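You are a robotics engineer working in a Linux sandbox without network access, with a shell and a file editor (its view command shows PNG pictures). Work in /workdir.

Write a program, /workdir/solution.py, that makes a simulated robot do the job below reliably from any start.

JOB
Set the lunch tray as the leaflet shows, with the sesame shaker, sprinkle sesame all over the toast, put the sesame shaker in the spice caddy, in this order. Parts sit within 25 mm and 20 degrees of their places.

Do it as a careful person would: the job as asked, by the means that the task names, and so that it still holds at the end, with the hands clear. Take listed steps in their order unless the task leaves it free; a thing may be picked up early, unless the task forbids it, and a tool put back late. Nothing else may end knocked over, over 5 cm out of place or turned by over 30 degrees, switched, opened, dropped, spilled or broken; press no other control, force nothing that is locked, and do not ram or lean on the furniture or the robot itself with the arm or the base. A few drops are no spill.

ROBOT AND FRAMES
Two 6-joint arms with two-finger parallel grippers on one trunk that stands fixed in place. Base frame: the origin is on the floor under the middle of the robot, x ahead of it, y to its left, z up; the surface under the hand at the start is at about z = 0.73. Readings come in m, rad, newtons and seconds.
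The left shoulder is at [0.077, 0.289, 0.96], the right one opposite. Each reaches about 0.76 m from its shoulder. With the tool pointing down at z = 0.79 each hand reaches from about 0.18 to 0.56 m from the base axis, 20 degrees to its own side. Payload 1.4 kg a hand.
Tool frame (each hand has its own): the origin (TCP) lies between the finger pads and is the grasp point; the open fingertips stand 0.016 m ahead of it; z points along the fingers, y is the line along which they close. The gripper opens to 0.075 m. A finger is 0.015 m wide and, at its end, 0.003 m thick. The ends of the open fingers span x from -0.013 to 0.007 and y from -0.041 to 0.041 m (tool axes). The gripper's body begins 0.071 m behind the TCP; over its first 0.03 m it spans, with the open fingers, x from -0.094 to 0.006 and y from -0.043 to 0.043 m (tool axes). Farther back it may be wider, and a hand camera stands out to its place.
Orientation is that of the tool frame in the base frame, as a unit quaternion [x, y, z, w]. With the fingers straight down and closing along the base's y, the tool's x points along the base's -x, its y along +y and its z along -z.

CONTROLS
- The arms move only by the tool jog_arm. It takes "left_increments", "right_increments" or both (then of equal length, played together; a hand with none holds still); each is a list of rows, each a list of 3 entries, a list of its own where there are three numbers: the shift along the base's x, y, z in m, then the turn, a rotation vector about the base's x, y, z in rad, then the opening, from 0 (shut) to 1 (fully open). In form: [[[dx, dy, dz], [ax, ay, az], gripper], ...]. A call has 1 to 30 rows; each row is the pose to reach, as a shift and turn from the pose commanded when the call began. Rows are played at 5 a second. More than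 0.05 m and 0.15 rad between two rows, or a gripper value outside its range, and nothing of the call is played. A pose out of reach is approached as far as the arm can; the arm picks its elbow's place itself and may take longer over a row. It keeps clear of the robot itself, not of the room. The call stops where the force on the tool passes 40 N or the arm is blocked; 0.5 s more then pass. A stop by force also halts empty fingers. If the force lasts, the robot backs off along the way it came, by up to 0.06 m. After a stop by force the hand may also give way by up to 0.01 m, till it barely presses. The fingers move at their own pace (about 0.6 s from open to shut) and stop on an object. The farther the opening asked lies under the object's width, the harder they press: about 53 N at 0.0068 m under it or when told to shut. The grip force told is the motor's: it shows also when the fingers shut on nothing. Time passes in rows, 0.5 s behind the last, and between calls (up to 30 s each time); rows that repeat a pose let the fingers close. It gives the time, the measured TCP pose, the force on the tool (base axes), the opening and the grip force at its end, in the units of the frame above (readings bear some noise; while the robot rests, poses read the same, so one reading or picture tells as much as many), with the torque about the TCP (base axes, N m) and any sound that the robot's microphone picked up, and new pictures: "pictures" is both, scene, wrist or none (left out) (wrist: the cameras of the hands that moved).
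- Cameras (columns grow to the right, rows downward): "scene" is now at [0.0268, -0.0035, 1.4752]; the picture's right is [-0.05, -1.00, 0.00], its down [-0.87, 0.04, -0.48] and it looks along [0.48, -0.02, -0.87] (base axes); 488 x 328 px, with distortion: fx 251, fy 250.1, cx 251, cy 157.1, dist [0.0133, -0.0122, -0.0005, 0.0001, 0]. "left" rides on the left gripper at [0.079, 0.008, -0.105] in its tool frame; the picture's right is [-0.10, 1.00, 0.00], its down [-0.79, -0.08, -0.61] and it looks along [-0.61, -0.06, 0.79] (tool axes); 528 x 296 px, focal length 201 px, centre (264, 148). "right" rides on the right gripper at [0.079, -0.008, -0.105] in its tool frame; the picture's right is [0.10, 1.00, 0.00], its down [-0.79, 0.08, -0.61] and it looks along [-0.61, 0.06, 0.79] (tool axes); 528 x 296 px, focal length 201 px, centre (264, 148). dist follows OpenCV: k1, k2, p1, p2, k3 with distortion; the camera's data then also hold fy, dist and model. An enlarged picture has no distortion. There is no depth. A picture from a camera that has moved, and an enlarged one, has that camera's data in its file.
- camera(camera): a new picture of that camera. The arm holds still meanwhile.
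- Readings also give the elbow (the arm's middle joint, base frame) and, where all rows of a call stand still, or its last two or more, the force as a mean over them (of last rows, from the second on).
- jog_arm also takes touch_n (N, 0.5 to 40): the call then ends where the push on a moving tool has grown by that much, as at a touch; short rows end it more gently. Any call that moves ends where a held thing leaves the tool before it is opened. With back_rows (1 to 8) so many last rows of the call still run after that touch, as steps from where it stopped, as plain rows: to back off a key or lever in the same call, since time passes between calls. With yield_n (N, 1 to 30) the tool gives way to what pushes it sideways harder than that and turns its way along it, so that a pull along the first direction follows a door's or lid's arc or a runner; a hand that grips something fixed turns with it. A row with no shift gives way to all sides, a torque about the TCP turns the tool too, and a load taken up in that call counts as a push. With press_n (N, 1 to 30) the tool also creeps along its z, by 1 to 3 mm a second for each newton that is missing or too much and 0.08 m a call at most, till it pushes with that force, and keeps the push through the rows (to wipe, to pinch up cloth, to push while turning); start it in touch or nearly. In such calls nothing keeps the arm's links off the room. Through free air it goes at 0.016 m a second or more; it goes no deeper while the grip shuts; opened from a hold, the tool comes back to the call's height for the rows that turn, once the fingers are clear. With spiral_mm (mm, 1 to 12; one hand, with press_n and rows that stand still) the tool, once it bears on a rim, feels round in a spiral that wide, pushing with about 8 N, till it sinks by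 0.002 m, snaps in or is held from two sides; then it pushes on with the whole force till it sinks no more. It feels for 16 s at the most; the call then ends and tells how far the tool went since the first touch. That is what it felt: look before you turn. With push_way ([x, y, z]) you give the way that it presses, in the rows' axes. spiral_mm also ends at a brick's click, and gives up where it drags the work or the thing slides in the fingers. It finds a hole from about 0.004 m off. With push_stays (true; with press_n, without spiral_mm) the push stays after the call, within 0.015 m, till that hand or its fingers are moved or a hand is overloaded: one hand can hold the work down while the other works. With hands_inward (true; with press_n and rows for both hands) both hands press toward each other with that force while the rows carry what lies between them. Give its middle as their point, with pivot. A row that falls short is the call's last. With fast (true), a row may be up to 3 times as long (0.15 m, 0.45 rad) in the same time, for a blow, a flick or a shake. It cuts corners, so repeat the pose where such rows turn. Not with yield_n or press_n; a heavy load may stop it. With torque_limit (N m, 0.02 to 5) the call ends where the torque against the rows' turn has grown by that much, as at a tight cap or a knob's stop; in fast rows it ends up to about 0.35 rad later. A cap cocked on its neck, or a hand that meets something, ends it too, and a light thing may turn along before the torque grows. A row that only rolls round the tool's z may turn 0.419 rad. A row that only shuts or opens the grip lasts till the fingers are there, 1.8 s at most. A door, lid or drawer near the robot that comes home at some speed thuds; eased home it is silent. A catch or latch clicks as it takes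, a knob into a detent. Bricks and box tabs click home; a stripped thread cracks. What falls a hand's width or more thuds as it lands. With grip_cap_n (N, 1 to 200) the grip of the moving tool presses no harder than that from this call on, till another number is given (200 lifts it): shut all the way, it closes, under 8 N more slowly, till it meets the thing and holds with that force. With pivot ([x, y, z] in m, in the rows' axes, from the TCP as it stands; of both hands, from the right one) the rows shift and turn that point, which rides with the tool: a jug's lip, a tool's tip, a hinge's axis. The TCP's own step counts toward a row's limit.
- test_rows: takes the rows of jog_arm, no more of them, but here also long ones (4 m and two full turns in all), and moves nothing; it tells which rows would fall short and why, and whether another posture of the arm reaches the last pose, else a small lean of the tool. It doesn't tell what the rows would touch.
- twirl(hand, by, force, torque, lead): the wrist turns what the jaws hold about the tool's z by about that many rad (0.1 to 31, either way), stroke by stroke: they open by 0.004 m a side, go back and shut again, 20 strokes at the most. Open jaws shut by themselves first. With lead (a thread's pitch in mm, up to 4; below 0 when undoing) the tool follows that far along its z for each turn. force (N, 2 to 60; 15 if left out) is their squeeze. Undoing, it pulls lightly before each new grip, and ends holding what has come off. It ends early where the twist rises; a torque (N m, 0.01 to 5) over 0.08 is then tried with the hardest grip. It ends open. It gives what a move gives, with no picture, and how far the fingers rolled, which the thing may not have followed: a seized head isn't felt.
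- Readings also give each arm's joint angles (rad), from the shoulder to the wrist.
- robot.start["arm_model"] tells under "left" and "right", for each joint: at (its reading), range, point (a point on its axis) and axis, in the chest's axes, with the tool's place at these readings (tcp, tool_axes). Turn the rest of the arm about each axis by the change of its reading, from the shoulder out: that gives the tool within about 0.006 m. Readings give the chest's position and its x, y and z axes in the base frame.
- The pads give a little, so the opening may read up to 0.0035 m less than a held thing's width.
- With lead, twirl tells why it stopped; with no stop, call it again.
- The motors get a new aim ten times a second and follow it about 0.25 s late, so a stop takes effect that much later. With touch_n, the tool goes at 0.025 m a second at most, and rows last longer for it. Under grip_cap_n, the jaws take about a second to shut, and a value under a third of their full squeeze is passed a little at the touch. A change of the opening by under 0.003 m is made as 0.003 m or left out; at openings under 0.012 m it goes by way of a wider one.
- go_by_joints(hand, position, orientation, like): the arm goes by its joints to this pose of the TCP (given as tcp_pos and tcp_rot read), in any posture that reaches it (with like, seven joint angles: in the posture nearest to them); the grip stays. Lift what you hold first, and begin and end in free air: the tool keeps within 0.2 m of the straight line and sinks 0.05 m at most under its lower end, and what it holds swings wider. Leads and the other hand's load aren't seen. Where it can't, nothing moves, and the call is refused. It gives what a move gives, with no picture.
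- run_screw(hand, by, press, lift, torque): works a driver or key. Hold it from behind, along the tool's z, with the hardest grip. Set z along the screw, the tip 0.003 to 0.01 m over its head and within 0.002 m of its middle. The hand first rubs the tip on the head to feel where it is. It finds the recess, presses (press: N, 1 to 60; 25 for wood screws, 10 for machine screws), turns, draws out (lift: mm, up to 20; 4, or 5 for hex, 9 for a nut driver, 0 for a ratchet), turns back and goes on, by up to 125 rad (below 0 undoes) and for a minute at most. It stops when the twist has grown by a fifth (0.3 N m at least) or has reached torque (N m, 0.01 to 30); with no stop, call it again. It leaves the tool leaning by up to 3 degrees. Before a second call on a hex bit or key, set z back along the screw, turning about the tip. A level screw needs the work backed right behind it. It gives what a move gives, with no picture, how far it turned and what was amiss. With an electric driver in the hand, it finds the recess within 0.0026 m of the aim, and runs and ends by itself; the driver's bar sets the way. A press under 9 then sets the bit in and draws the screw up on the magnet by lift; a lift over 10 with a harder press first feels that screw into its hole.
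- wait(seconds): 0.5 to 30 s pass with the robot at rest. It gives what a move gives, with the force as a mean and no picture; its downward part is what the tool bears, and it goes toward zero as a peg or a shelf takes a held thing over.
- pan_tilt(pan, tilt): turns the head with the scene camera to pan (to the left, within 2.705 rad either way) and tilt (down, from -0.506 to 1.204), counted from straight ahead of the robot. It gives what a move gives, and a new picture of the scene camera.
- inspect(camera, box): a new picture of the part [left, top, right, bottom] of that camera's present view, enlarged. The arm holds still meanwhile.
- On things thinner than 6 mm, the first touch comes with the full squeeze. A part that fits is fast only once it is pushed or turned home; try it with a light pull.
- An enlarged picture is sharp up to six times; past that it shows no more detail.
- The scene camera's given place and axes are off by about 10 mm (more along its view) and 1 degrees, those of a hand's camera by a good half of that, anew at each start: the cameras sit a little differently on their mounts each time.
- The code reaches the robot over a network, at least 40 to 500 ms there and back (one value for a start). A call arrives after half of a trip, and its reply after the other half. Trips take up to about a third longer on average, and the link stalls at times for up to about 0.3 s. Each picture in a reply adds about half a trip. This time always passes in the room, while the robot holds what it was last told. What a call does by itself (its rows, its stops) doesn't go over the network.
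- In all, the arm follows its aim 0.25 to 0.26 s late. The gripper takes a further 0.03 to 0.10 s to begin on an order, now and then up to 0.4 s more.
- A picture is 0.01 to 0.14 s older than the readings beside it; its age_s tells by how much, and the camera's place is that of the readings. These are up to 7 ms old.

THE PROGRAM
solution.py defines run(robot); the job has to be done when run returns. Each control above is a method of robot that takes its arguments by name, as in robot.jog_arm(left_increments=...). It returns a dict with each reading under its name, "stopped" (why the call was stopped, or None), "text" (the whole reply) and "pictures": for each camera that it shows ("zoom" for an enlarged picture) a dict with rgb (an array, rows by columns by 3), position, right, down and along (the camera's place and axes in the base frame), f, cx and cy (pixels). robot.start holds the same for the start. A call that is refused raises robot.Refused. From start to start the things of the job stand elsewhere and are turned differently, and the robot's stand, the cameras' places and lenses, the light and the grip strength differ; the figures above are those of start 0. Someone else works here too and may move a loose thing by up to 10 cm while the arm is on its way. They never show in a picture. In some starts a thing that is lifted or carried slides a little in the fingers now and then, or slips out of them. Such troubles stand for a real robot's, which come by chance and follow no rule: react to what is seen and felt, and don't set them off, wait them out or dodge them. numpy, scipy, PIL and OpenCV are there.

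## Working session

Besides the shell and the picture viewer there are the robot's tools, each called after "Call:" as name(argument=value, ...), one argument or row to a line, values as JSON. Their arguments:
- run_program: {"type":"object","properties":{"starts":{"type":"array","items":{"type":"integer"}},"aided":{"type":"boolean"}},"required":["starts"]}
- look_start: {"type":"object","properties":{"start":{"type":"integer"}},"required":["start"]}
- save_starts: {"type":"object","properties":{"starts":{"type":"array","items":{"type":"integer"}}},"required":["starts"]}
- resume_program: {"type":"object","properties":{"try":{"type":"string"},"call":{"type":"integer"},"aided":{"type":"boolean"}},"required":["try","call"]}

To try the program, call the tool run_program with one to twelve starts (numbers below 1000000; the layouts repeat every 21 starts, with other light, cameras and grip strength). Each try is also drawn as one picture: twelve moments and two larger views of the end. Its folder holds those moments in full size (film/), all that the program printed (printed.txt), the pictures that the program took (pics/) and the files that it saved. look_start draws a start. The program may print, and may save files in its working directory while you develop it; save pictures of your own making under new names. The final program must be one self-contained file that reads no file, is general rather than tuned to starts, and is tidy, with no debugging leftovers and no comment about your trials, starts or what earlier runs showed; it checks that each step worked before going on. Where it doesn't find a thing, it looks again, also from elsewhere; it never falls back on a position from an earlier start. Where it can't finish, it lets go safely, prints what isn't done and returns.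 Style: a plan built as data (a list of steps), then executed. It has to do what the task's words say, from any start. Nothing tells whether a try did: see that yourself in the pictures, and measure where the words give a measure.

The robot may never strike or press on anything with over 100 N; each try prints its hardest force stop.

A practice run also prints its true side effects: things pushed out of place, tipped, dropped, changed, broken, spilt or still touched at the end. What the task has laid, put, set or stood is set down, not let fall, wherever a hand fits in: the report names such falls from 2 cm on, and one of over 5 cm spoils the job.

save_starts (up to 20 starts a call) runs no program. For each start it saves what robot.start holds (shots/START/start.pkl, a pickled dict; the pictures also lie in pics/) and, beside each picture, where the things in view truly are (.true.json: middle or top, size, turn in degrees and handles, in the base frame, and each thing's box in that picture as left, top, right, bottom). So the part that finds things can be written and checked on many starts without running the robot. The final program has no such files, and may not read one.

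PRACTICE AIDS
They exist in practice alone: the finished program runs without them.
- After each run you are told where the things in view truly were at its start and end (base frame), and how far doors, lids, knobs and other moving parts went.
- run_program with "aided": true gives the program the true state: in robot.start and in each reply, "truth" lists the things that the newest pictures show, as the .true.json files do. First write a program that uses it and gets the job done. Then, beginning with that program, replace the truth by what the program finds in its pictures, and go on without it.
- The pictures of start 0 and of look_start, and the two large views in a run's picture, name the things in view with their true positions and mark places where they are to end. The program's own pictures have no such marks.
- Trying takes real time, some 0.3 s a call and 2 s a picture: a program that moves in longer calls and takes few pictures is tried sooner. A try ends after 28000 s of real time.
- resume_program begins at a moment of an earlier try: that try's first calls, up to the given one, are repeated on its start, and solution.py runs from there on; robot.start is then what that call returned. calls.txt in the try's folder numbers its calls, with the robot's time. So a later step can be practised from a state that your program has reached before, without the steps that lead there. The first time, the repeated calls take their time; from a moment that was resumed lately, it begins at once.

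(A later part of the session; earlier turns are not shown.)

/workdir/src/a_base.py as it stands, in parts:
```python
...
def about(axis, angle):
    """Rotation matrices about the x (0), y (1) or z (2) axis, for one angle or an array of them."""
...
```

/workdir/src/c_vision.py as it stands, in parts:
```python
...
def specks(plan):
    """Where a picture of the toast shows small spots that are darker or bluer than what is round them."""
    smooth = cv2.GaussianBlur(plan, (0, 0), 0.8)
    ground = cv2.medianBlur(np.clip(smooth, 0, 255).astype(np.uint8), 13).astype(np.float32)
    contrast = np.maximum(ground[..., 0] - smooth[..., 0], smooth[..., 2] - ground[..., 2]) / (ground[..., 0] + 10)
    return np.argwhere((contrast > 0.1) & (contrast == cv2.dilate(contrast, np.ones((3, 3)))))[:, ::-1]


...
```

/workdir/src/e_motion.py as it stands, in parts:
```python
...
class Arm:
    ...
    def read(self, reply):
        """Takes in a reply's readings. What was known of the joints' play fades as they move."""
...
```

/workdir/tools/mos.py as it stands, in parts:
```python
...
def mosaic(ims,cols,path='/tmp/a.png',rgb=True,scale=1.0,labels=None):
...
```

```bash
cd /workdir; ls; wc -l src/*; cat tools/build.sh; cat dev/log.py
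```

```text
__pycache__
dev
pics
runs
shots
solution.py
src
src_v1
src_v10
src_v11
src_v12
src_v2
src_v3
src_v4
src_v5
src_v6
src_v7
src_v8
src_v9
start0
tools
   147 src/a_base.py
   236 src/b_things.py
   358 src/c_vision.py
    94 src/d_arm.py
   178 src/e_motion.py
   448 src/f_plan.py
   298 src/g_world.py
   483 src/h_job.py
  2242 total
#!/bin/bash
# usage: build.sh [extra dev file ...]  -> solution.py
cd /workdir; cat src/*.py "$@" > solution.py; python3 -m py_compile solution.py && wc -l solution.py

# ---- dev logging (not part of the final program)
import pickle,sys,traceback,time
NAMES={'tray':'lunch tray','plate':'toast plate','bowl':'goulash bowl','salad':'sprout salad dish','milk':'small milk pack','mandarin':'mandarin','jelly':'grape jelly cup','spoon':'school spoon','straw':'drinking straw','shaker':'sesame shaker','caddy':'caddy','toast':'honey toast','fallen shaker':'sesame shaker','fallen straw':'drinking straw','fallen milk':'small milk pack','fallen jelly':'grape jelly cup'}
np.set_printoptions(precision=1,suppress=True,linewidth=200)
LOG=open('log.txt','w'); STATE={'n':0,'truth':{},'pic':0,'clock':0}
def log(*a): print('[%d]'%STATE['n'],*a,file=LOG,flush=True)
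def _tr(r):
    for t in r.get('truth',None) or []:
        old=STATE['truth'].get(t['name']); STATE['truth'][t['name']]=t
        if old and t['name']!='honey toast' and NAMES.get(STATE.get('last'))!=t['name']:
            a,b=(np.array(x.get('centre',x.get('top'))) for x in (old,t))
            if np.linalg.norm(a-b)>0.005: log('  MOVED',t['name'],a*1000,'->',b*1000,'tilt',t.get('tilt'),'yaw',old.get('yaw'),t.get('yaw'))
T0=time.time(); WATCH=3000
class Watchdog(BaseException): pass
class Spy:
    def __init__(s,robot):
        s.r=robot; s.start=robot.start; s.Refused=robot.Refused; _tr(robot.start)
        if not all(h in s.start.get('pictures',{}) for h in SIDE):
            rs={h:robot.camera(camera=h) for h in SIDE}; s.start={**s.start,**rs['left'],'pictures':{h:rs[h]['pictures'][h] for h in SIDE}}
    def __getattr__(s,k):
        f=getattr(s.r,k)
        def g(**kw):
            if time.time()-T0>WATCH: log('WATCHDOG'); raise Watchdog()
            r=f(**kw); STATE['n']+=1; STATE['reply']=r; _tr(r)
            for h in SIDE:
                if h+'_force' in r: STATE[h]=np.array(r[h+'_force'])
            extra=[l for l in r.get('text','').split('\n') if not l.startswith(('left_','right_','clock','chest','head','left joints','right joints'))]
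            if k not in('inspect','camera','pan_tilt','test_rows') and (extra or r.get('stopped')): log('  !',k,r.get('stopped'),' | '.join(extra)[:300])
            return r
        return g
def truth_of(n):
    t=STATE['truth'].get(NAMES.get(n))
    return '' if not t else 'TRUE %s z0 %s tilt %s yaw %s'%(t.get('centre',t.get('top')),t.get('foot_top_z',[0])[0],t.get('tilt'),t.get('yaw'))
def overlay(view,poses,tag):
    im=np.clip(view.rgb,0,255).astype(np.uint8); im[view.blocked>0]=im[view.blocked>0]//4*3
    for name,col,pts,nrm in visible_edges(view,poses,list(poses)):
        for u in view.project(pts): cv2.circle(im,tuple(np.round(u*16).astype(int)),12,(0,255,255),-1,cv2.LINE_AA,4)
    cv2.putText(im,'%d %s'%(STATE['n'],tag),(4,28),0,0.45,(255,0,255),1,cv2.LINE_AA)
    cv2.imwrite('v%03d.jpg'%STATE['n'],im[...,::-1],[1,88])
def wrap_after(owner,name,after,before=None):
    f=getattr(owner,name) if not isinstance(owner,dict) else owner[name]
    def g(*a,**k):
        if before: before(*a,**k)
        out=f(*a,**k)
        if after: after(out,*a,**k)
        return out
    if isinstance(owner,dict): owner[name]=g
    else: setattr(owner,name,g)
G=globals()
def _ti(self,*a): Exception.__init__(self,*a); log('TROUBLE',str(self))
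Trouble.__init__=_ti
def _hv(out,w,arm,box=None): STATE['view']=out; STATE['before']=arm.tool; STATE['fits']=[]
wrap_after(World,'hand_view',_hv)
def _fit(out,*a,**k): STATE.setdefault('fits',[]).append(out)
wrap_after(G,'fit',_fit)
_look0=World.look
def _look(w,arm,target=None):
    try: return _look0(w,arm,target)
    finally:
        d=gap(STATE['before'],arm.tool)*1000; n=arm.held or target; s=''; seen={}
        for f in STATE['fits']: seen.update(f[1])
        if n in w.poses: s='%s pos %s tilt %.1f %s'%(n,w.poses[n][:3,3]*1000,np.degrees(tilt_of(w.poses[n])),truth_of(n))
        log('look',arm.hand[0],target,'d',d.round().astype(int),' '.join('%s %.2f/%d'%(k[:3],*v) for k,v in seen.items() if v[1]),'|',s)
        overlay(STATE['view'],w.shaped(),str(n))
World.look=_look
def _se(out,w,arm):
    m=STATE['fits'][-1][0]['milk']; st=arm.tool@inverse(arm.grip); v=STATE['view']
    cv2.imwrite('e%03d.png'%STATE['n'],cv2.getRectSubPix(np.clip(v.rgb,0,255).astype(np.uint8),(140,140),tuple(v.project(apply(m,[0,0,MILK_TOP]))))[...,::-1])
    t=STATE['truth'].get(NAMES['straw'])
    log('end',out[0]*1000,'read z %.1f seen z %.1f'%((st-w.poses['milk'])[2,3]*1000-72,(st-m)[2,3]*1000-72),'F',STATE[arm.hand],t and 'true z %.0f tilt %s'%(t['foot_top_z'][0]*1000-806,t['tilt']))
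wrap_after(G,'straw_end',_se)
wrap_after(G,'enter_hole',lambda out,*a: log('ENTER',out))
wrap_after(G,'sticks_out',lambda out,*a: log('sticks_out',out))
def _scan(out,w,view,names,camera=None):
    pickle.dump(dict(jpg=cv2.imencode('.jpg',np.clip(view.rgb,0,255).astype(np.uint8),[1,97])[1],blocked=np.packbits(view.blocked>0),pose=view.pose,f=view.f,centre=view.centre,poses=dict(w.poses),truth=dict(STATE['truth']),missing=set(w.missing)),open('s%03d.pkl'%STATE['n'],'wb'))
    log('scan missing',w.missing or '',' '.join('%s%.2f'%(k[:3],v) for k,v in STATE.pop('sc',{}).items())); overlay(view,{k:v for k,v in w.poses.items() if k in SHAPES},'scan')
wrap_after(World,'scan',_scan)
def _det(out,view,name,*a,**k): STATE.setdefault('sc',{})[name]=out[0]
wrap_after(G,'detect',_det)
def _reach(out,arm,tool,*a,**k):
    e=gap(arm.tool,tool)*1000
    if np.linalg.norm(e[:3])>2.5 or abs(STATE[arm.hand]).max()>7: log('  reach err',e,'F',STATE[arm.hand])
wrap_after(Arm,'reach',_reach)
def _fing(out,arm,opening,force=200):
  if not 0.005<opening<0.011 or arm.squeeze>0.3: log('  fingers %.3f'%opening,'width %.4f'%arm.width,'grip',STATE['reply'][arm.hand+'_grip_force'],'F',STATE[arm.hand])
wrap_after(Arm,'fingers',_fing)
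def _mount(out,view,tool,width): log('mount',None if out is None else gap(inverse(tool)@view.given,out)*1000)
wrap_after(G,'fit_mount',_mount)
def _take(w,name,c): STATE['last']=None; log('TAKE',name,c.arm.hand,'tilt %.0f'%(180-np.degrees(tilt_of(c.grip))),'at',c.grip[:3,3]*1000,'cock',rotvec(c.cock[:3,:3]).round(2).tolist(),'cost %.1f'%c.cost,'cpu %.0f'%time.process_time())
wrap_after(G,'grasp',None,_take)
def _hov(w,arm,*a,**k): STATE['last']=arm.held
wrap_after(G,'hover',None,_hov)
wrap_after(G,'choose_relay',lambda out,*a,**k: log('RELAY',None if out is None else out[:3,3]*1000))
wrap_after(G,'carry_route',lambda out,*a,**k: STATE.__setitem__('way',out))
wrap_after(G,'travel',lambda out,w,arm,g: out and log('  travel heights',(STATE['way'][2]-TABLE)*1000,'cost %.2f'%STATE['way'][0]))
def _specks(out,plan):
    im=np.clip(plan,0,255).astype(np.uint8); raw=im.copy()
    for u in out: im[u[1],u[0]]=(0,255,255)
    cv2.imwrite('t%03d.png'%STATE['n'],np.hstack([raw,im])[...,::-1]); STATE['specks']=out
wrap_after(G,'specks',_specks)
def _bare(out,w):
    t=w.poses['toast']; s=STATE['specks']*0.0006+t[:2,3]-0.1; s=s[np.linalg.norm(s-w.poses['plate'][:2,3],axis=1)<0.083]
    on=(abs((s-t[:2,3])@t[:2,:2])<[0.058,0.052]).all(1); old=STATE.get('seeds'); STATE['seeds']=s; txt=''
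    log('seeds',out,'n',len(s),'on',on.sum(),txt)
wrap_after(World,'seed_counts',_bare)
def _cl(out,*a): STATE['cl']=out
wrap_after(G,'cleared',_cl)
def _dose(out,w,arm,way,spots,tips):
    log('  dose spots',spots,'tips',np.degrees(tips),'way',np.degrees(way),'mouth',((apply(STATE['cl'][1:],[MOUTH])[:,0,2]-w.poses['toast'][2,3]-0.02)*1000).round())
wrap_after(G,'dose',_dose)
def _bp(out,views,name,point,poses,top):
    pose=out[1]; log('best_pose',len(views),'%.2f'%out[0],apply(pose,FALLS[name].length/2*UP)*1000,'tilt %.0f head %.0f'%(np.degrees(tilt_of(pose)),np.degrees(np.arctan2(pose[1,2],pose[0,2]))),truth_of(name))
    if len(views)>1:
        ims=[]
        for v in views:
            u=v.project(point); k=v.f/np.linalg.norm(point-v.pose[:3,3])*0.17; im=np.clip(v.rgb,0,255).astype(np.uint8)
            im=cv2.resize(cv2.getRectSubPix(im,(int(k),int(k)),tuple(u)),(260,260))
            for _,_,pts in FALLS[name].looks: cv2.polylines(im,[cv2.convexHull(np.int32((v.project(apply(pose,pts))-u)*260/int(k)+130))],True,(0,255,255),1)
            ims.append(im)
        cv2.imwrite('f%03d.jpg'%STATE['n'],np.hstack(ims)[...,::-1])
        pickle.dump(dict(views=[dict(jpg=cv2.imencode('.jpg',np.clip(v.rgb,0,255).astype(np.uint8),[1,97])[1],blocked=np.packbits(v.blocked>0),pose=v.pose,f=v.f,centre=v.centre) for v in views],name=name,point=point,poses=dict(poses),top=top,truth=dict(STATE['truth'])),open('f%03d.pkl'%STATE['n'],'wb'))
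wrap_after(G,'best_pose',_bp)
def _slid(out,view,name,pose,tool):
    g=gap(pose,out)
    if np.linalg.norm(g)>0.004: log('  SLID',name,'dz %.0f swing %.0f'%(((out@inverse(pose)@tool)-tool)[2,3]*1000,np.degrees(g[3:]@tool[:3,1])))
wrap_after(G,'slid',_slid)
wrap_after(G,'sits_firmly',lambda out,*a: out or log('  NOT FIRM'))
wrap_after(G,'lower_by_touch',None,lambda w,arm: log('BY TOUCH',arm.held,'width %.4f'%arm.width,arm.tool[:3,3]*1000))
wrap_after(G,'let_go',None,lambda w,arm,name,pose: log('  let go',name,arm.tool[:3,3]*1000,'F',STATE[arm.hand]))
wrap_after(G,'in_the_way',lambda out,*a: log('IN THE WAY',out))
_att0=attempt
def attempt(action,world,*a):
    def act(*b):
        try: action(*b)
        except Trouble: raise
        except Exception: log('TROUBLE CRASH',traceback.format_exc()[-700:]); raise
    return _att0(act,world,*a)
_run0=run
def run(robot):
    try: _run0(Spy(robot))
    except Watchdog: print('watchdog')
    except Exception: print(traceback.format_exc()[-600:])
    log('END cpu %.0f'%time.process_time())
    T=STATE['truth']
    if 'lunch tray' in T:
        t=T['lunch tray']; y=np.radians(t['yaw']); y=np.radians(-125)+wrap(y+np.radians(125),np.pi); tr=frame(t['centre'],about(2,y))
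        log('FINAL',' '.join('%s%s'%(s.thing[:3],((apply(inverse(tr),T[NAMES[s.thing]]['centre'])-s.place)[:2]*1000).round().astype(int)) for s in LEAFLET if s.anchor=='tray' and NAMES[s.thing] in T))
```

```bash
cd /workdir; cat src/h_job.py
```

```text
# ---------------------------------------------------------------- handling things

def grasp(world, name, choice):
    """Comes down on a thing, looking on the way, and grips it."""
    arm, opening = choice.arm, HOLDS[name].opening

    def tool():
        return world.poses[name] @ choice.cock @ choice.grip

    def over():
        return standoff(name, world.poses[name], tool())

    stops = route(arm, arm.joints(over())[0], world.poses, opening)
    arm.opening = opening
    arm.follow(joint_line(*stops[:-1]))
    world.look(arm, name)
    arm.reach(over(), 0.03, 0.003)
    world.look(arm, name)
    arm.reach(over(), within=0.002)
    world.taken.add(name)
    arm.reach(tool())
    close_on(arm, name)


def take(world, name, choice):
    """Grips a thing, lifts it clear and brings it upright."""
    grasp(world, name, choice)
    arm, start, others = choice.arm, world.poses[name] @ choice.cock, without(world.poses, name)
    arm.held, arm.grip = name, inverse(start) @ arm.tool
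    rise = thing_rise(name, start[None], others)[0]
    hover(world, arm, lambda: shifted(start, max(rise, 0.012) * UP))
    if tilt_of(start) > ASKEW:
        level = righted(arm, name, arm.grip, world.poses[name], others)
        if level:
            arm.follow(level[1], 0.02)
            hover(world, arm, lambda: level[0])


def close_on(arm, name):
    """Grips a thing. The fingers land up to a millimetre off their aim, so a frail one is felt for, ever narrower."""
    hold = HOLDS[name]
    for opening in hold.width + np.linspace(0.0006, -0.0004, 40) if hold.frail else [0.0]:
        if hold.frail:
            arm.fingers(opening + 0.0035)
        arm.fingers(opening, hold.force)
        if arm.feels(name, 0.6) and not (hold.frail and arm.width > hold.width - 0.00025):
            return
        if arm.width < hold.width - 0.0009 and arm.squeeze < 0.2:
            break
    arm.fingers(hold.opening)
    raise Trouble(f"the fingers didn't close on the {name}")


def hover(world, arm, goal, anchor=None):
    """Brings the held thing to a pose nearby, and corrects that till the camera sees it there and level."""
    points = thing_points(arm.held)
    for _ in range(4):
        arm.reach(goal() @ arm.grip, 0.008, 0.002)
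        world.look(arm, anchor)
        if abs(apply(world.poses[arm.held], points) - apply(goal(), points)).max() < 0.004:
            return


def carry(world, arm, goal, tries=None):
    """Brings the held thing over a goal; returns the turn about its axis that suits there, or None if none does."""
    name, start = arm.held, upright(arm.tool @ inverse(arm.grip))
    others, spins = without(world.poses, name), spins_of(name)
    costs = grip_costs(arm, name, goal, release_pose(name, goal, spins @ arm.grip), release_width(name), others, 0.0)
    costs += [0.15 * abs(wrap(yaw_of(goal @ spin) - yaw_of(start))) for spin in spins]
    for k in np.argsort(costs)[:np.isfinite(costs).sum()][:tries]:
        if travel(world, arm, goal @ spins[k]):
            return spins[k]
    return None


def travel(world, arm, goal):
    """Carries the held thing upright to just over a pose, if there is a way."""
    start = upright(arm.tool @ inverse(arm.grip))
    start[2, 3] = min(start[2, 3] - 0.012, TABLE + 0.03)
    way = carry_route(arm, arm.held, arm.grip, start, goal, without(world.poses, arm.held))
    if way:
        arm.follow(joint_line(arm.q, way[1][0]), 0.01)
        arm.follow(way[1], HOLDS[arm.held].speed)
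        world.put(arm.held, arm.tool @ inverse(arm.grip))
    return bool(way)


def set_down(world, arm, goal, anchor=None):
    """Lowers the held thing from over its goal, looking on the way, and lets it go."""
    name = arm.held
    world.look(arm, anchor)
    height = world.poses[name][2, 3] - goal()[2, 3]
    for stop in (height, 0.02) if height > 0.04 else (height,):
        hover(world, arm, lambda: shifted(goal(), max(stop, 0.012) * UP), anchor)
    tool = release_pose(name, goal(), arm.grip)
    arm.reach(shifted(tool, 0.004 * UP), 0.008)
    arm.follow(joint_line(arm.q, arm.joints(shifted(tool, -0.0015 * UP))[0]), 0.004)
    let_go(world, arm, name, goal())


def let_go(world, arm, name, pose):
    arm.held = None
    arm.fingers(max(arm.width + 0.011, release_width(name)))
    world.put(name, pose)
    arm.follow(joint_line(arm.q, arm.joints(standoff(name, pose, arm.tool))[0]), 0.012)


def hold_aside(world, arm):
    """Brings the held thing over a free spot on the arm's own side; returns its pose there, or None if it can't."""
    spots = free_spots(arm.held, world.poses, world.top)
    spots = spots[np.argsort(np.linalg.norm(spots[:, :2] - [0.3, 0.45 * SIDE[arm.hand]], axis=1))]
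    for spot, turned in product(spread_out(spots, 40), (0.0, -0.6, 0.6)):
        pose = frame(spot, about(2, yaw_of(arm.tool @ inverse(arm.grip)) + turned))
        spin = carry(world, arm, pose, tries=4)
        if spin is not None:
            return pose @ spin
    return None


def set_aside(world, arm):
    """Sets the held thing down on a free spot; by touch if it hangs loosely or there is no way to such a spot."""
    pose = hold_aside(world, arm)
    if pose is not None and arm.feels(arm.held):
        set_down(world, arm, lambda: pose)
    else:
        lower_by_touch(world, arm)


def lower_by_touch(world, arm):
    """Lowers the held thing as it hangs till it bears on something, and lets it go; it has to be found anew."""
    name, others = arm.held, without(world.poses, arm.held)
    depth = 0.05 * (not arm.feels(name)) - thing_rise(name, (arm.tool @ inverse(arm.grip))[None], others, 0.0)[0]
    q = arm.joints(shifted(arm.tool, -np.outer(np.linspace(0, max(depth, 0), 25), UP)))[0]
    arm.play([arm.q, *q[np.logical_and.accumulate(hand_clearance(arm, q, arm.width, others) > 0.002)]], touch_n=10)
    let_go(world, arm, name, arm.tool @ inverse(arm.grip))
    world.forget(name)


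def fetch(world, name, goal, further=None):
    """The arm that holds a thing with a grip that suits its goal."""
    for _ in range(6):
        for arm in world.arms:
            if arm.held == name:
                return arm
        world.require(name)
        choice = choose_grip(world.arms, name, world.poses[name], goal(), world.poses, further)
        if choice is None:
            make_way(world, name, goal(), further)
        else:
            take(world, name, choice)
    raise Trouble(f"no grip for the {name}")


def make_way(world, name, goal, further):
    """Moves a thing to where a grip suits its goal, or else moves what leaves no room for the hand."""
    relay = choose_relay(world.arms, name, goal, world.poses, world.top, further) if name != "straw" else None
    if relay is not None:
        arm = fetch(world, name, lambda: relay)
        spin = carry(world, arm, relay)
        if spin is None:
            raise Trouble(f"no way to carry the {name}")
        set_down(world, arm, lambda: relay @ spin)
    else:
        other = in_the_way(world.arms, name, goal, world.poses)
        if other is None:
            world.close_views(world.poses[name][:3, 3], [world.lens])  # the arm learns better how far it reaches there
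            raise Trouble(f"no grip for the {name}")
        set_aside(world, fetch(world, other, lambda: None))
    world.survey()


def stand_up(world, name):
    """Takes a thing that lies, with the hand slanted over its top end, and turns it upright; returns the arm."""
    lying = FALLS[name].lying

    def slant(arm, grip):
        grip = inverse(lying) @ grip
        if name == "straw":
            return sight_cost(arm, grip)
        return 0.0 if apply(grip, BODY_CORNERS)[:, 2].min() > 0.006 and (grip @ arm.mount)[2, 3] > 0.036 else np.inf

    arm = fetch(world, fallen(name), lambda: None, slant)
    grip = max(inverse(lying) @ spins_of(fallen(name)) @ arm.grip, key=tilt_of)
    level = righted(arm, name, grip, arm.tool @ inverse(grip), without(world.poses, fallen(name)))
    if level is None:
        raise Trouble(f"no way to turn the {name} upright")
    world.forget(fallen(name))
    arm.held, arm.grip = name, grip
    arm.follow(level[1], 0.02)
    hover(world, arm, lambda: level[0])
    world.missing.discard(name)
    return arm


def bring(world, step, further=None):
    """Holds a step's thing over its place; returns the arm and that place's pose as a function."""
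    def goal():
        return world.poses[step.anchor] @ frame(step.place)

    for _ in range(2):
        arm = fetch(world, step.thing, goal, further)
        spin = carry(world, arm, goal())
        if spin is not None:
            return arm, lambda: goal() @ spin
        if step.thing != "straw":
            set_aside(world, arm)
            world.survey()
    raise Trouble(f"no way to carry the {step.thing}")


def set_thing(world, step):
    arm, goal = bring(world, step)
    set_down(world, arm, goal, step.anchor)


def stands(world, step):
    """Whether the latest pictures show a thing at its place."""
    if {step.thing, step.anchor} - (set(world.poses) - world.missing - set(world.held())):
        return False
    off = inverse(world.poses[step.anchor] @ frame(step.place)) @ world.poses[step.thing]
    period = SHAPES[step.thing].period
    return np.linalg.norm(off[:2, 3]) < 0.017 and (not period or abs(wrap(yaw_of(off), period)) < np.radians(13))


# ---------------------------------------------------------------- room at the tray's near edge

NEAREST_PLACE = 0.225


def lack_of_room(world, step):
    """How much farther from the robot a place on the tray has to lie for a hand to fit in there."""
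    return NEAREST_PLACE - apply(inverse(world.poses["robot"]) @ world.poses["tray"], step.place)[0]


def has_room(world, step):
    return "tray" in world.poses and lack_of_room(world, step) < 0.02


def slide_tray(world, step):
    """Pinches the tray's rim and drags it a little away from the robot."""
    tray, shift = world.poses["tray"], np.array([min(lack_of_room(world, step), 0.04), 0.0, 0.0])
    grips, costs = grips_for("tray")
    choices = [Choice(cost, arm, spin @ grip, frame()) for arm, spin in product(world.arms, spins_of("tray"))
               for grip, cost in zip(grips, costs + grip_costs(
                   arm, "tray", tray, tray @ spin @ grips, HOLDS["tray"].opening, without(world.poses, "tray")))]
    choice = min(choices, key=itemgetter(0))
    if not np.isfinite(choice.cost):
        raise Trouble("no grip for the tray")
    grasp(world, "tray", choice)
    try:
        choice.arm.reach(shifted(choice.arm.tool, shift), 0.005, 0.006)
    finally:
        let_go(world, choice.arm, "tray", shifted(world.poses["tray"], shift))


# ---------------------------------------------------------------- the straw

PECK_DEPTH, PECK_GAIN, PECK_RISE, TEST_DEPTH = 0.004, 0.0006, 0.012, 0.012


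def straw_end(world, arm):
    """Where an enlarged picture shows the straw to end on the milk's top, from the hole: toward the camera, across.

    Also returns those two directions, and the line of sight scaled to sink by 1.
    """
    view = world.hand_view(arm, arm.box_round(apply(world.poses["milk"], [0, 0, MILK_TOP]), 130))
    spreads = {"milk": looseness(0.003, 0.003, 0.003, 0.02)}
    poses, seen, _ = fit(view, {"milk": world.poses["milk"]}, spreads, reaches=(24, 16, 10, 6, 4, 3))
    hole = apply(poses["milk"], [0, 0, MILK_TOP])
    sight = hole - view.pose[:3, 3]
    toward = unit(-sight * [1, 1, 0])
    axes = np.array([toward, np.cross(UP, toward)])
    straw = cv2.morphologyEx(np.uint8(view.layer("rosy") > 0.5), cv2.MORPH_OPEN, np.ones((5, 5)))
    points = (view.on_level(np.argwhere(straw)[:, ::-1], hole[2]) - hole) @ axes.T
    points = points[np.linalg.norm(points, axis=1) < 0.024]
    if seen["milk"][0] < 0.3 or not len(points):
        raise Trouble("the straw and its hole aren't both seen")
    farthest = points[:, 0].max()
    return np.array([farthest, points[points[:, 0] > farthest - 0.004, 1].mean()]), axes, sight / -sight[2]


def enter_hole(world, arm):
    """Pecks at the milk's top, aiming anew from where the tip came down, till the straw is in the hole.

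    A tip that only seems to be in slides up in the fingers when it is pushed, and then leaves the hole with the
    hand's first step back. Returns how far the straw has slid in such tests.
    """
    tip = (arm.tool @ inverse(arm.grip))[:3, 3]
    end, axes, sight = straw_end(world, arm)
    shift = ([STRAW_RADIUS, 0] - end) @ axes + sight * (tip[2] - world.poses["milk"][2, 3] - MILK_TOP) - PECK_DEPTH * UP
    slid = 0.0
    while slid < 0.045:
        arm.creep(tip, (shift[2] + PECK_RISE) * UP, shift + PECK_RISE * UP, shift)
        end, axes, _ = straw_end(world, arm)
        shift, slid = 0.7 * ([STRAW_RADIUS, 0] - end) @ axes - PECK_GAIN * UP, slid + PECK_GAIN
        if np.all(abs(end - [0.0031, 0]) < [0.001, 0.0013]):
            back = 0.008 * UP + 0.005 * np.sign(end[1]) * axes[1]
            arm.creep(tip, -TEST_DEPTH * UP)
            arm.creep(tip, back[2] * UP, back)
            if np.all(abs(straw_end(world, arm)[0] - [0.0025, 0]) < 0.0022):
                return slid
            shift, slid = shift - back, slid + TEST_DEPTH
    raise Trouble("the straw doesn't find the hole")


def stick_in(world, step):
    """Brings the straw over its hole and into it, and slides it to the bottom."""
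    arm, goal = bring(world, step, sight_cost)
    if world.look(arm, step.anchor)["straw"][0] < 0.3 and arm.squeeze < 0.4:
        arm.held = None
        raise Slip("straw")
    hover(world, arm, lambda: shifted(goal(), (MILK_TOP - SEAT + 0.012) * UP), step.anchor)
    slid = enter_hole(world, arm)
    tool = goal() @ arm.grip
    room = apply(tool, finger_points(arm.width))[:, 2].min() - (world.poses["milk"][2, 3] + MILK_TOP + 0.008)
    arm.follow(joint_line(arm.q, arm.joints(shifted(tool, -min(slid, room) * UP))[0]), 0.006)
    let_go(world, arm, "straw", goal())


# ---------------------------------------------------------------- the sesame

ENOUGH_SEEDS, MOST_DOSES = 16, 14
PINCH = 24  # what a shake is to add to the counts
TIP_PER_SEED = np.radians(1 / 35)  # the emptier the shaker is, the farther it has to be tipped


def sits_firmly(world, arm, grip, anchor=None):
    """Whether a new look shows the shaker in the fingers as it sat before."""
    share, _ = world.look(arm, anchor)["shaker"]
    moved = np.linalg.norm(gap(grip, arm.grip) * [1, 1, 1, 0.04, 0.04, 0.0])
    return share > 0.2 and moved < 0.005 and arm.feels("shaker", give=0.004)


def dose(world, arm, way, spots, tips):
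    """Tips the shaker over the toast, shakes it once over each spot at that spot's tip, and sets it upright again."""
    grip = arm.grip
    shakers = tipped(world.poses["toast"], TOAST_SPOTS[[spots[0], *spots]], [DRY_TIP, *tips], *way)
    shakers = cleared(arm, grip, shakers, world.poses)
    level = righted(arm, "shaker", grip, shakers[0], without(world.poses, "shaker"), upright(world.poses["shaker"]),
                    HOLDS["shaker"].slide)
    if not (level and travel(world, arm, shifted(level[0], -0.012 * UP))):
        raise Trouble("no way to carry the shaker to the toast")
    if not sits_firmly(world, arm, grip, "plate"):
        return
    world.doses += 1
    righting = level[1]
    try:
        arm.follow(joint_line(arm.q, *righting[::-1]), 0.03)
        for shaker in shakers[1:]:
            forth, back = arm.joints(np.array([shaker @ SHAKE, shaker]) @ arm.grip)[0]
            arm.follow(joint_line(arm.q, back), 0.015)
            arm.play([forth, back], fast=True)
    finally:
        if arm.held:
            arm.follow(joint_line(arm.q, *righting[np.argmin(abs(righting - arm.q).sum(1)):]), 0.03)
    world.look(arm)


def count_seeds(world, arm):
    """Holds the shaker out of the way and counts the seeds round each of the toast's spots."""
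    if hold_aside(world, arm) is None:
        raise Trouble("the shaker can't be held clear of the toast")
    return world.seed_counts()


def sprinkle(world, step):
    """Doses the toast's barest spots till none is bare, or till the shaker has slid and needs a new grip."""
    def stowed():
        return world.poses["shaker"] if "caddy" in world.missing else world.poses["caddy"] @ frame(CADDY_FLOOR * UP)

    if world.doses >= MOST_DOSES:
        raise Trouble("the shaker gives too little sesame")
    arm = fetch(world, "shaker", stowed, lambda arm, grip: choose_pour(arm, grip, world.poses)[0])
    grip, counts, tip = arm.grip, count_seeds(world, arm), FIRST_TIP
    while counts.min() < ENOUGH_SEEDS and world.doses < MOST_DOSES and sits_firmly(world, arm, grip):
        spots = np.argsort(np.maximum(counts, 2), kind="stable")[:min(np.sum(counts < ENOUGH_SEEDS), 6)]
        tips = tip + (max(counts.sum(), 0) + PINCH * np.arange(len(spots))) * TIP_PER_SEED
        way, most = farthest_pour(arm, world.poses, tips[-1])
        if most < tips[0] - np.radians(2):
            break
        dose(world, arm, way, spots, np.minimum(tips, most))
        before, counts = counts, count_seeds(world, arm)
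        tip += np.radians(np.interp(np.sum(counts - before) / len(spots), [0, PINCH, 3 * PINCH], [4, 0, -4]))
    world.sprinkled = counts.min() >= ENOUGH_SEEDS * 0.6
    if not world.sprinkled:
        set_aside(world, arm)


def is_sprinkled(world, step):
    return world.sprinkled


# ---------------------------------------------------------------- the job

class Step(NamedTuple):
    """What is done with a thing, how the result is checked, and its place in the frame of an anchor."""
    act: Callable
    is_done: Callable
    thing: str
    anchor: str
    place: tuple = (0.0, 0.0, 0.0)


# The tray's x points to the leaflet's right, its y to the leaflet's top.
LEAFLET = [
    Step(set_thing, stands, "plate", "tray", (-0.072, -0.031, TRAY_FLOOR)),
    Step(set_thing, stands, "bowl", "tray", (0.106, -0.025, TRAY_FLOOR)),
    Step(set_thing, stands, "salad", "tray", (0.025, 0.082, TRAY_FLOOR)),
    Step(set_thing, stands, "milk", "tray", (0.135, 0.089, TRAY_FLOOR)),
    Step(stick_in, stands, "straw", "milk", (0.0, 0.0, SEAT)),
    Step(set_thing, stands, "mandarin", "tray", (-0.134, 0.097, TRAY_FLOOR)),
    Step(set_thing, stands, "jelly", "tray", (-0.062, 0.099, TRAY_FLOOR)),
    Step(slide_tray, has_room, "tray", "robot", (0.086, -0.107, TRAY_FLOOR)),
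    Step(set_thing, stands, "spoon", "tray", (0.086, -0.107, TRAY_FLOOR)),
]
# The leaflet is gone through twice: what had no room in its turn may have some once the rest is laid.
PLAN = 2 * LEAFLET + [
    Step(sprinkle, is_sprinkled, "shaker", "toast"),
    Step(set_thing, stands, "shaker", "caddy", (0.0, 0.0, CADDY_FLOOR)),
]
TRIES = 8
REGRIP_AT = (5, 2)  # with so many tries left, a thing that is still in the hand is taken anew


def work(world, step):
    """Does a step, after putting down what it doesn't need and setting its thing up if that has toppled."""
    for arm in world.arms:
        if arm.held not in (None, step.thing):
            set_aside(world, arm)
            world.survey()
    if fallen(step.thing) in world.poses:
        arm = stand_up(world, step.thing)
        if step.thing != "straw":
            set_aside(world, arm)
            world.survey()
    world.require(step.anchor)
    if not world.held():
        world.require(step.thing)
    if not step.is_done(world, step):
        step.act(world, step)


def recover(world, arm, regrip):
    """Clears the view after a failed try; what the hand holds is kept, unless a new grip is called for."""
    if regrip or not arm.feels(arm.held) or hold_aside(world, arm) is None:
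        set_aside(world, arm)


def attempt(action, world, *arguments):
    """Runs an action and tells whether it went through."""
    try:
        action(world, *arguments)
    except Exception as trouble:
        print(f"{type(trouble).__name__}: {trouble}")
        if isinstance(trouble, Slip):
            world.forget(*trouble.args)
        return False
    return True


def run(robot):
    """Does the first step whose result isn't seen, and looks again, till all are done or out of tries."""
    world, tries = World(robot), [TRIES] * len(PLAN)
    while True:
        attempt(World.survey, world)
        left = [k for k, step in enumerate(PLAN) if not step.is_done(world, step)]
        k = next((k for k in left if tries[k]), None)
        if k is None:
            break
        tries[k] -= 1
        if not attempt(work, world, PLAN[k]):
            for arm in world.arms:
                if arm.held:
                    attempt(recover, world, arm, tries[k] in REGRIP_AT)
            if not world.held():
                world.missing.add(PLAN[k].thing)
    for arm in world.arms:
        if not arm.held or attempt(set_aside, world, arm):
            attempt(World.park, world, arm)
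    for step in dict.fromkeys(PLAN[k] for k in left):
        print(f"Not done: {step.act.__name__} {step.thing}, {step.anchor}")
```

```bash
cd /workdir; grep -n "TOAST_SPOTS\|DRY_TIP\|FIRST_TIP\|SHAKE\b\|MOUTH" src/*.py; sed -n '/^# .*pour/,$p' src/f_plan.py | head -120; sed -n '/def seed_counts/,/^    def /p' src/g_world.py; sed -n '/^def specks/,/^def /p' src/*.py; cat dev/t_kern.py dev/t_sp.py tools/sp.py
```

```text
src/f_plan.py:400:DRY_TIP, FIRST_TIP, AMPLE_TIP, MOST_TIP = np.radians([102, 117, 127, 136])
src/f_plan.py:401:MOUTH = np.array([0.0, 0.0, 0.086])
src/f_plan.py:402:SHAKE = frame([0.0, 0.0, 0.06])
src/f_plan.py:404:TOAST_SPOTS = np.array([(0.035 * x, 0.032 * y, 0.02) for x, y in (
src/f_plan.py:415:    return frame(mouths - rotations @ MOUTH, rotations)
src/f_plan.py:422:                        for stroke, margin in ((frame(), 0.018), (SHAKE, 0.01))])
src/f_plan.py:429:    spots = np.tile(TOAST_SPOTS[:4], (2, 1))
src/f_plan.py:430:    shakers = tipped(poses["toast"], spots, np.repeat([tip, DRY_TIP], 4), ways[:, :1], ways[:, 1:])
src/f_plan.py:436:    room = arm.joints(np.hstack([shakers, shakers[:, :4] @ SHAKE]) @ grip)[1].min(1)
src/f_plan.py:437:    fall = apply(shakers[:, :4], [MOUTH])[..., 0, 2] - apply(poses["toast"], spots[:4])[:, 2]
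src/f_plan.py:444:    for tip in np.arange(min(wish, MOST_TIP), DRY_TIP, -np.radians(1)):
src/g_world.py:218:        counts = np.sum(np.linalg.norm(seeds[:, None] - apply(toast, TOAST_SPOTS)[:, :2], axis=2) < 0.016, 0)
src/h_job.py:339:    shakers = tipped(world.poses["toast"], TOAST_SPOTS[[spots[0], *spots]], [DRY_TIP, *tips], *way)
src/h_job.py:352:            forth, back = arm.joints(np.array([shaker @ SHAKE, shaker]) @ arm.grip)[0]
src/h_job.py:376:    grip, counts, tip = arm.grip, count_seeds(world, arm), FIRST_TIP
# Seeds pour out from a tip of about 125 degrees on. Short of that, each shake brings out a pinch of them.
DRY_TIP, FIRST_TIP, AMPLE_TIP, MOST_TIP = np.radians([102, 117, 127, 136])
MOUTH = np.array([0.0, 0.0, 0.086])
SHAKE = frame([0.0, 0.0, 0.06])
LEAD = np.array([0.02, 0.0, 0.0])
TOAST_SPOTS = np.array([(0.035 * x, 0.032 * y, 0.02) for x, y in (
    (1, 1), (-1, 1), (-1, -1), (1, -1), (0, 1), (0, -1), (1, 0), (-1, 0), (0, 0))])


def tipped(toast, spots, tips, heading, spin):
    """The shaker's poses that strew seeds on each of the toast's spots, tipped by each of the tips.

    It tips toward heading and is turned by spin about its own axis; for columns of these there are rows of poses.
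    """
    rotations = about(2, heading) @ about(1, tips) @ about(2, spin)
    mouths = apply(toast, spots) - about(2, heading) @ LEAD
    return frame(mouths - rotations @ MOUTH, rotations)


def cleared(arm, grip, shakers, poses):
    """The shaker's poses raised till it and the hand are clear of everything, at both ends of a shake."""
    flat, others = shakers.reshape(-1, 4, 4), without(poses, "shaker")
    rise = np.maximum(*[lift_needed(arm, "shaker", grip, flat @ stroke, others, margin, 0.08)
                        for stroke, margin in ((frame(), 0.018), (SHAKE, 0.01))])
    return shifted(flat, np.outer(rise, UP)).reshape(shakers.shape)


def choose_pour(arm, grip, poses, tip=AMPLE_TIP):
    """The cheapest way to tip the shaker that far over the toast: its cost, and its heading and spin."""
    ways = np.array(list(product(np.arange(36) * np.pi / 18, repeat=2)))
    spots = np.tile(TOAST_SPOTS[:4], (2, 1))
    shakers = tipped(poses["toast"], spots, np.repeat([tip, DRY_TIP], 4), ways[:, :1], ways[:, 1:])
    q, room = arm.joints(shifted(shakers, 0.08 * UP) @ grip)
    able = (room.min(1) > 0) & (np.ptp(q, axis=1).max(1) < 1.3)
    if not able.any():
        return np.inf, None
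    shakers = cleared(arm, grip, shakers[able], poses)
    room = arm.joints(np.hstack([shakers, shakers[:, :4] @ SHAKE]) @ grip)[1].min(1)
    fall = apply(shakers[:, :4], [MOUTH])[..., 0, 2] - apply(poses["toast"], spots[:4])[:, 2]
    costs = np.where((room > SPARE) & (fall.max(1) < 0.13), 40 * fall.mean(1) + 2 * ramp(room, 0.3, 0.0) ** 2, np.inf)
    return costs.min(), ways[able][np.argmin(costs)]


def farthest_pour(arm, poses, wish):
    """The way to tip the held shaker as nearly as far as wished, and how far that is."""
    for tip in np.arange(min(wish, MOST_TIP), DRY_TIP, -np.radians(1)):
        cost, way = choose_pour(arm, arm.grip, poses, tip)
        if np.isfinite(cost):
            return way, tip
    return None, 0.0
    def seed_counts(self):
        """How many seeds lie round each of the toast's spots."""
        toast, cell = self.poses["toast"], 0.0006
        middle = self.lens.project(toast[:3, 3] + 0.02 * UP)
        box = np.r_[middle - [51, 34], middle + [51, 34]].astype(int).tolist()
        view = View(self.robot.inspect(camera="scene", box=box)["pictures"]["zoom"], self.gains, self.eye)
        corner = toast[:2, 3] - 0.1
        seeds = specks(view.plan_view(view.rgb, toast[2, 3] + 0.02, corner, (334, 334), cell)) * cell + corner
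        counts = np.sum(np.linalg.norm(seeds[:, None] - apply(toast, TOAST_SPOTS)[:, :2], axis=2) < 0.016, 0)
        if self.plain is None:
            self.plain = counts
        return counts - self.plain

    def go(self, arm, joints):
def specks(plan):
    """Where a picture of the toast shows small spots that are darker or bluer than what is round them."""
    smooth = cv2.GaussianBlur(plan, (0, 0), 0.8)
    ground = cv2.medianBlur(np.clip(smooth, 0, 255).astype(np.uint8), 13).astype(np.float32)
    contrast = np.maximum(ground[..., 0] - smooth[..., 0], smooth[..., 2] - ground[..., 2]) / (ground[..., 0] + 10)
    return np.argwhere((contrast > 0.1) & (contrast == cv2.dilate(contrast, np.ones((3, 3)))))[:, ::-1]


def sticks_out(view, milk):

def run(robot):
    global SHAKE
    w=World(Spy(robot)); w.survey(); robot=w.robot
    tray=w.poses['tray']; w.put=lambda n,p: w.poses.__setitem__(n,p)
    P=[apply(tray,[x,y,TRAY_FLOOR-0.02]) for x,y in ((-0.11,-0.06),(-0.11,0.06),(0.0,-0.06),(0.0,0.06))]
    def fake(p): w.poses['toast']=frame(p,tray[:3,:3])
    fake(P[0]); arm=fetch(w,'shaker',lambda:w.poses['shaker'],lambda arm,grip: choose_pour(arm,grip,w.poses)[0])
    def snap():
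        hold_aside(w,arm); c=apply(tray,[-0.05,0,0]); middle=w.lens.project(c)
        box=np.r_[middle-[75,50],middle+[75,50]].astype(int).tolist()
        view=View(robot.inspect(camera='scene',box=box)['pictures']['zoom'],w.gains,w.eye)
        return view.plan_view(view.rgb,TABLE+TRAY_FLOOR,c[:2]-0.18,(600,600),0.0006),c[:2]-0.18
    base,corner=snap(); out=[]; cl0=G['cleared']; last=base
    conds=[(0.06,0.0),(0.04,0.0),(0.025,0.0),(0.06,0.04)]; k0=int(abs(tray[1,3])*1000)%4
    tip=117.0
    for k,p in enumerate(P):
        stroke,extra=conds[(k+k0)%4]; SHAKE=frame([0,0,stroke]); fake(p)
        G['cleared']=lambda *a: shifted(cl0(*a),extra*UP)
        n0=len(specks(last)); t=tip+(0.06-stroke)*130
        for rep in range(4):
            tips=np.radians(t+np.array([0,0.5])); way,most=farthest_pour(arm,w.poses,tips[-1])
            dose(w,arm,way,np.array([8,8]),np.minimum(tips,most)); plan,_=snap(); n=len(specks(plan))-n0
            if n>45: break
            t+=2.0
        h=apply(STATE['cl'][1]@SHAKE,MOUTH)[2]-TABLE-TRAY_FLOOR+extra
        out.append(dict(before=last.astype(np.uint8),after=plan.astype(np.uint8),corner=corner,aim=p,stroke=stroke,h=h,way=way,tip=t)); last=plan
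        print(stroke,'h %.0f'%(h*1000),'tip',t,'n',n,'reps',rep+1); tip+=n/80
    pickle.dump(out,open('kern.pkl','wb')); set_aside(w,arm)

PLAN = [LEAFLET[0], *PLAN[-2:]]
MOST_DOSES=9; TRIES=5
_play0=Arm.play
def _play(arm,joints,rests=2,**o):
    r=_play0(arm,joints,rests,**o)
    if o.get('fast') and STATE['n']-STATE.get('told',0)>12:
        STATE['told']=STATE['n']; arm.robot.camera(camera=arm.hand)
        log('    shake model %.1f true %s'%(np.degrees(tilt_of(arm.tool@inverse(arm.grip))),STATE['truth'][NAMES['shaker']]['tilt']))
    return r
Arm.play=_play
import sys,glob,re,cv2
sys.path.insert(0,'/workdir/tools')
from mos import mosaic
run=sys.argv[1]; ims=[];labs=[]
for d in sorted(glob.glob(f'/workdir/runs/{run}_start*')):
    s=d.split('start')[-1]; out=''; tr=''
    try: lines=open(d+'/log.txt').read().split('\n')
    except Exception: continue
    for l in lines:
        if 'shake model' in l: tr=tr or l.split()[-1]
        elif 'dose spots' in l: out+='\n   %s %s/%s w%s'%(re.search(r'spots (\[.*?\])',l)[1].replace(' ',''),re.search(r'tips \[(.*?)[ \]]',l)[1],tr,re.search(r'way \[ *(\d+)',l)[1]); tr=''
        elif '] seeds' in l and out: out+=' '+re.sub(' +',' ',l.split('seeds')[1].strip())
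        elif 'TAKE shaker' in l and out: out+=' RETAKE'
        elif 'TROUBLE' in l and (out or 'shaker' in l): out+=' !'+l.split('TROUBLE')[1][:45]
    if len(sys.argv)>2: print(s,out.count('\n'),'doses',re.findall(r'\[[ \d-]+\] n \d+ on \d+',out)[-1:], re.findall(r'RETAKE|!.{20}',out))
    else: print(s,out)
    f=sorted(glob.glob(d+'/t*.png'))
    if f: ims.append(cv2.imread(f[-1])[:,:334,::-1].copy()); labs.append(s)
mosaic(ims,4 if len(ims)<9 else 5 if len(ims)<11 else 6,'/tmp/a.png',labels=labs,scale=1.0 if len(ims)<11 else 0.9)
```

```bash
cd /workdir; cat > /tmp/k.py <<'E'
import pickle,glob,sys,numpy as np,cv2
sys.path.insert(0,'/workdir/tools'); from mos import mosaic
exec(''.join(open(f).read() for f in sorted(glob.glob('src/*.py'))))
ims=[];labs=[]
for f in sorted(glob.glob('runs/072_start*/kern.pkl')):
    for k in pickle.load(open(f,'rb')):
        a,b=k['before'].astype(np.float32),k['after'].astype(np.float32)
        sa,sb=specks(a),specks(b)
        d=np.linalg.norm(sb[:,None]-sa[None],axis=2).min(1) if len(sa) else np.full(len(sb),9)
        new=sb[d>3]; p=(new*0.0006+k['corner']-k['aim'][:2])*1000
        R=about(2,k['way'][0])[:2,:2]; p=p@R; p=p[np.linalg.norm(p,axis=1)<90]
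        m=np.median(p,0); s=1.48*np.median(abs(p-m),0)
        print(f[9:-9],'stroke',k['stroke'],'h %.0f'%(k['h']*1000),'tip %.0f'%k['tip'],'n',len(p),'med',m.round(),'sig',s.round(),'way',np.degrees(k['way']).round())
        im=k['after'].copy(); u=((k['aim'][:2]-k['corner'])/0.0006).astype(int); cv2.drawMarker(im,tuple(u.tolist()),(255,0,0))
        for q in new: im[q[1],q[0]]=(0,255,255)
        ims.append(cv2.getRectSubPix(im,(300,300),tuple(u.astype(float)))); labs.append('%s %.0f h%.0f'%(f[14:-9],k['stroke']*1000,k['h']*1000))
mosaic(ims,4,'/tmp/a.png',labels=labs,scale=0.9)
E
python3 /tmp/k.py
```

```text
start1 stroke 0.04 h 70 tip 128 n 35 med [-5. 44.] sig [30. 38.] way [ 70. 320.]
start1 stroke 0.025 h 61 tip 130 n 15 med [-23.  -2.] sig [25. 79.] way [230. 320.]
start1 stroke 0.06 h 93 tip 122 n 128 med [ 2. 12.] sig [29. 33.] way [ 50. 310.]
start1 stroke 0.06 h 51 tip 121 n 43 med [-9.  0.] sig [20. 30.] way [220. 320.]
start13 stroke 0.025 h 63 tip 124 n 106 med [  1. -13.] sig [21. 25.] way [220.  10.]
start13 stroke 0.06 h 90 tip 118 n 57 med [-2. -9.] sig [37. 32.] way [230.  20.]
start13 stroke 0.06 h 50 tip 121 n 148 med [3. 8.] sig [25. 19.] way [60. 20.]
start13 stroke 0.04 h 59 tip 131 n 15 med [ -9. -34.] sig [41. 40.] way [220.  20.]
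start2 stroke 0.025 h 67 tip 124 n 139 med [8. 7.] sig [29. 34.] way [ 50. 340.]
start2 stroke 0.06 h 89 tip 118 n 129 med [ -5. -12.] sig [27. 37.] way [220. 350.]
start2 stroke 0.06 h 58 tip 120 n 116 med [-5. 15.] sig [29. 30.] way [ 40. 330.]
start2 stroke 0.04 h 79 tip 132 n 21 med [-15.  -6.] sig [28. 62.] way [230.  30.]
start7 stroke 0.04 h 78 tip 122 n 85 med [10. 11.] sig [29. 40.] way [ 80. 290.]
start7 stroke 0.025 h 71 tip 126 n 82 med [ 3. -6.] sig [32. 24.] way [190. 290.]
start7 stroke 0.06 h 102 tip 125 n 60 med [0. 6.] sig [26. 31.] way [ 90. 290.]
start7 stroke 0.06 h 62 tip 122 n 66 med [-4.  0.] sig [28. 24.] way [150. 290.]
```

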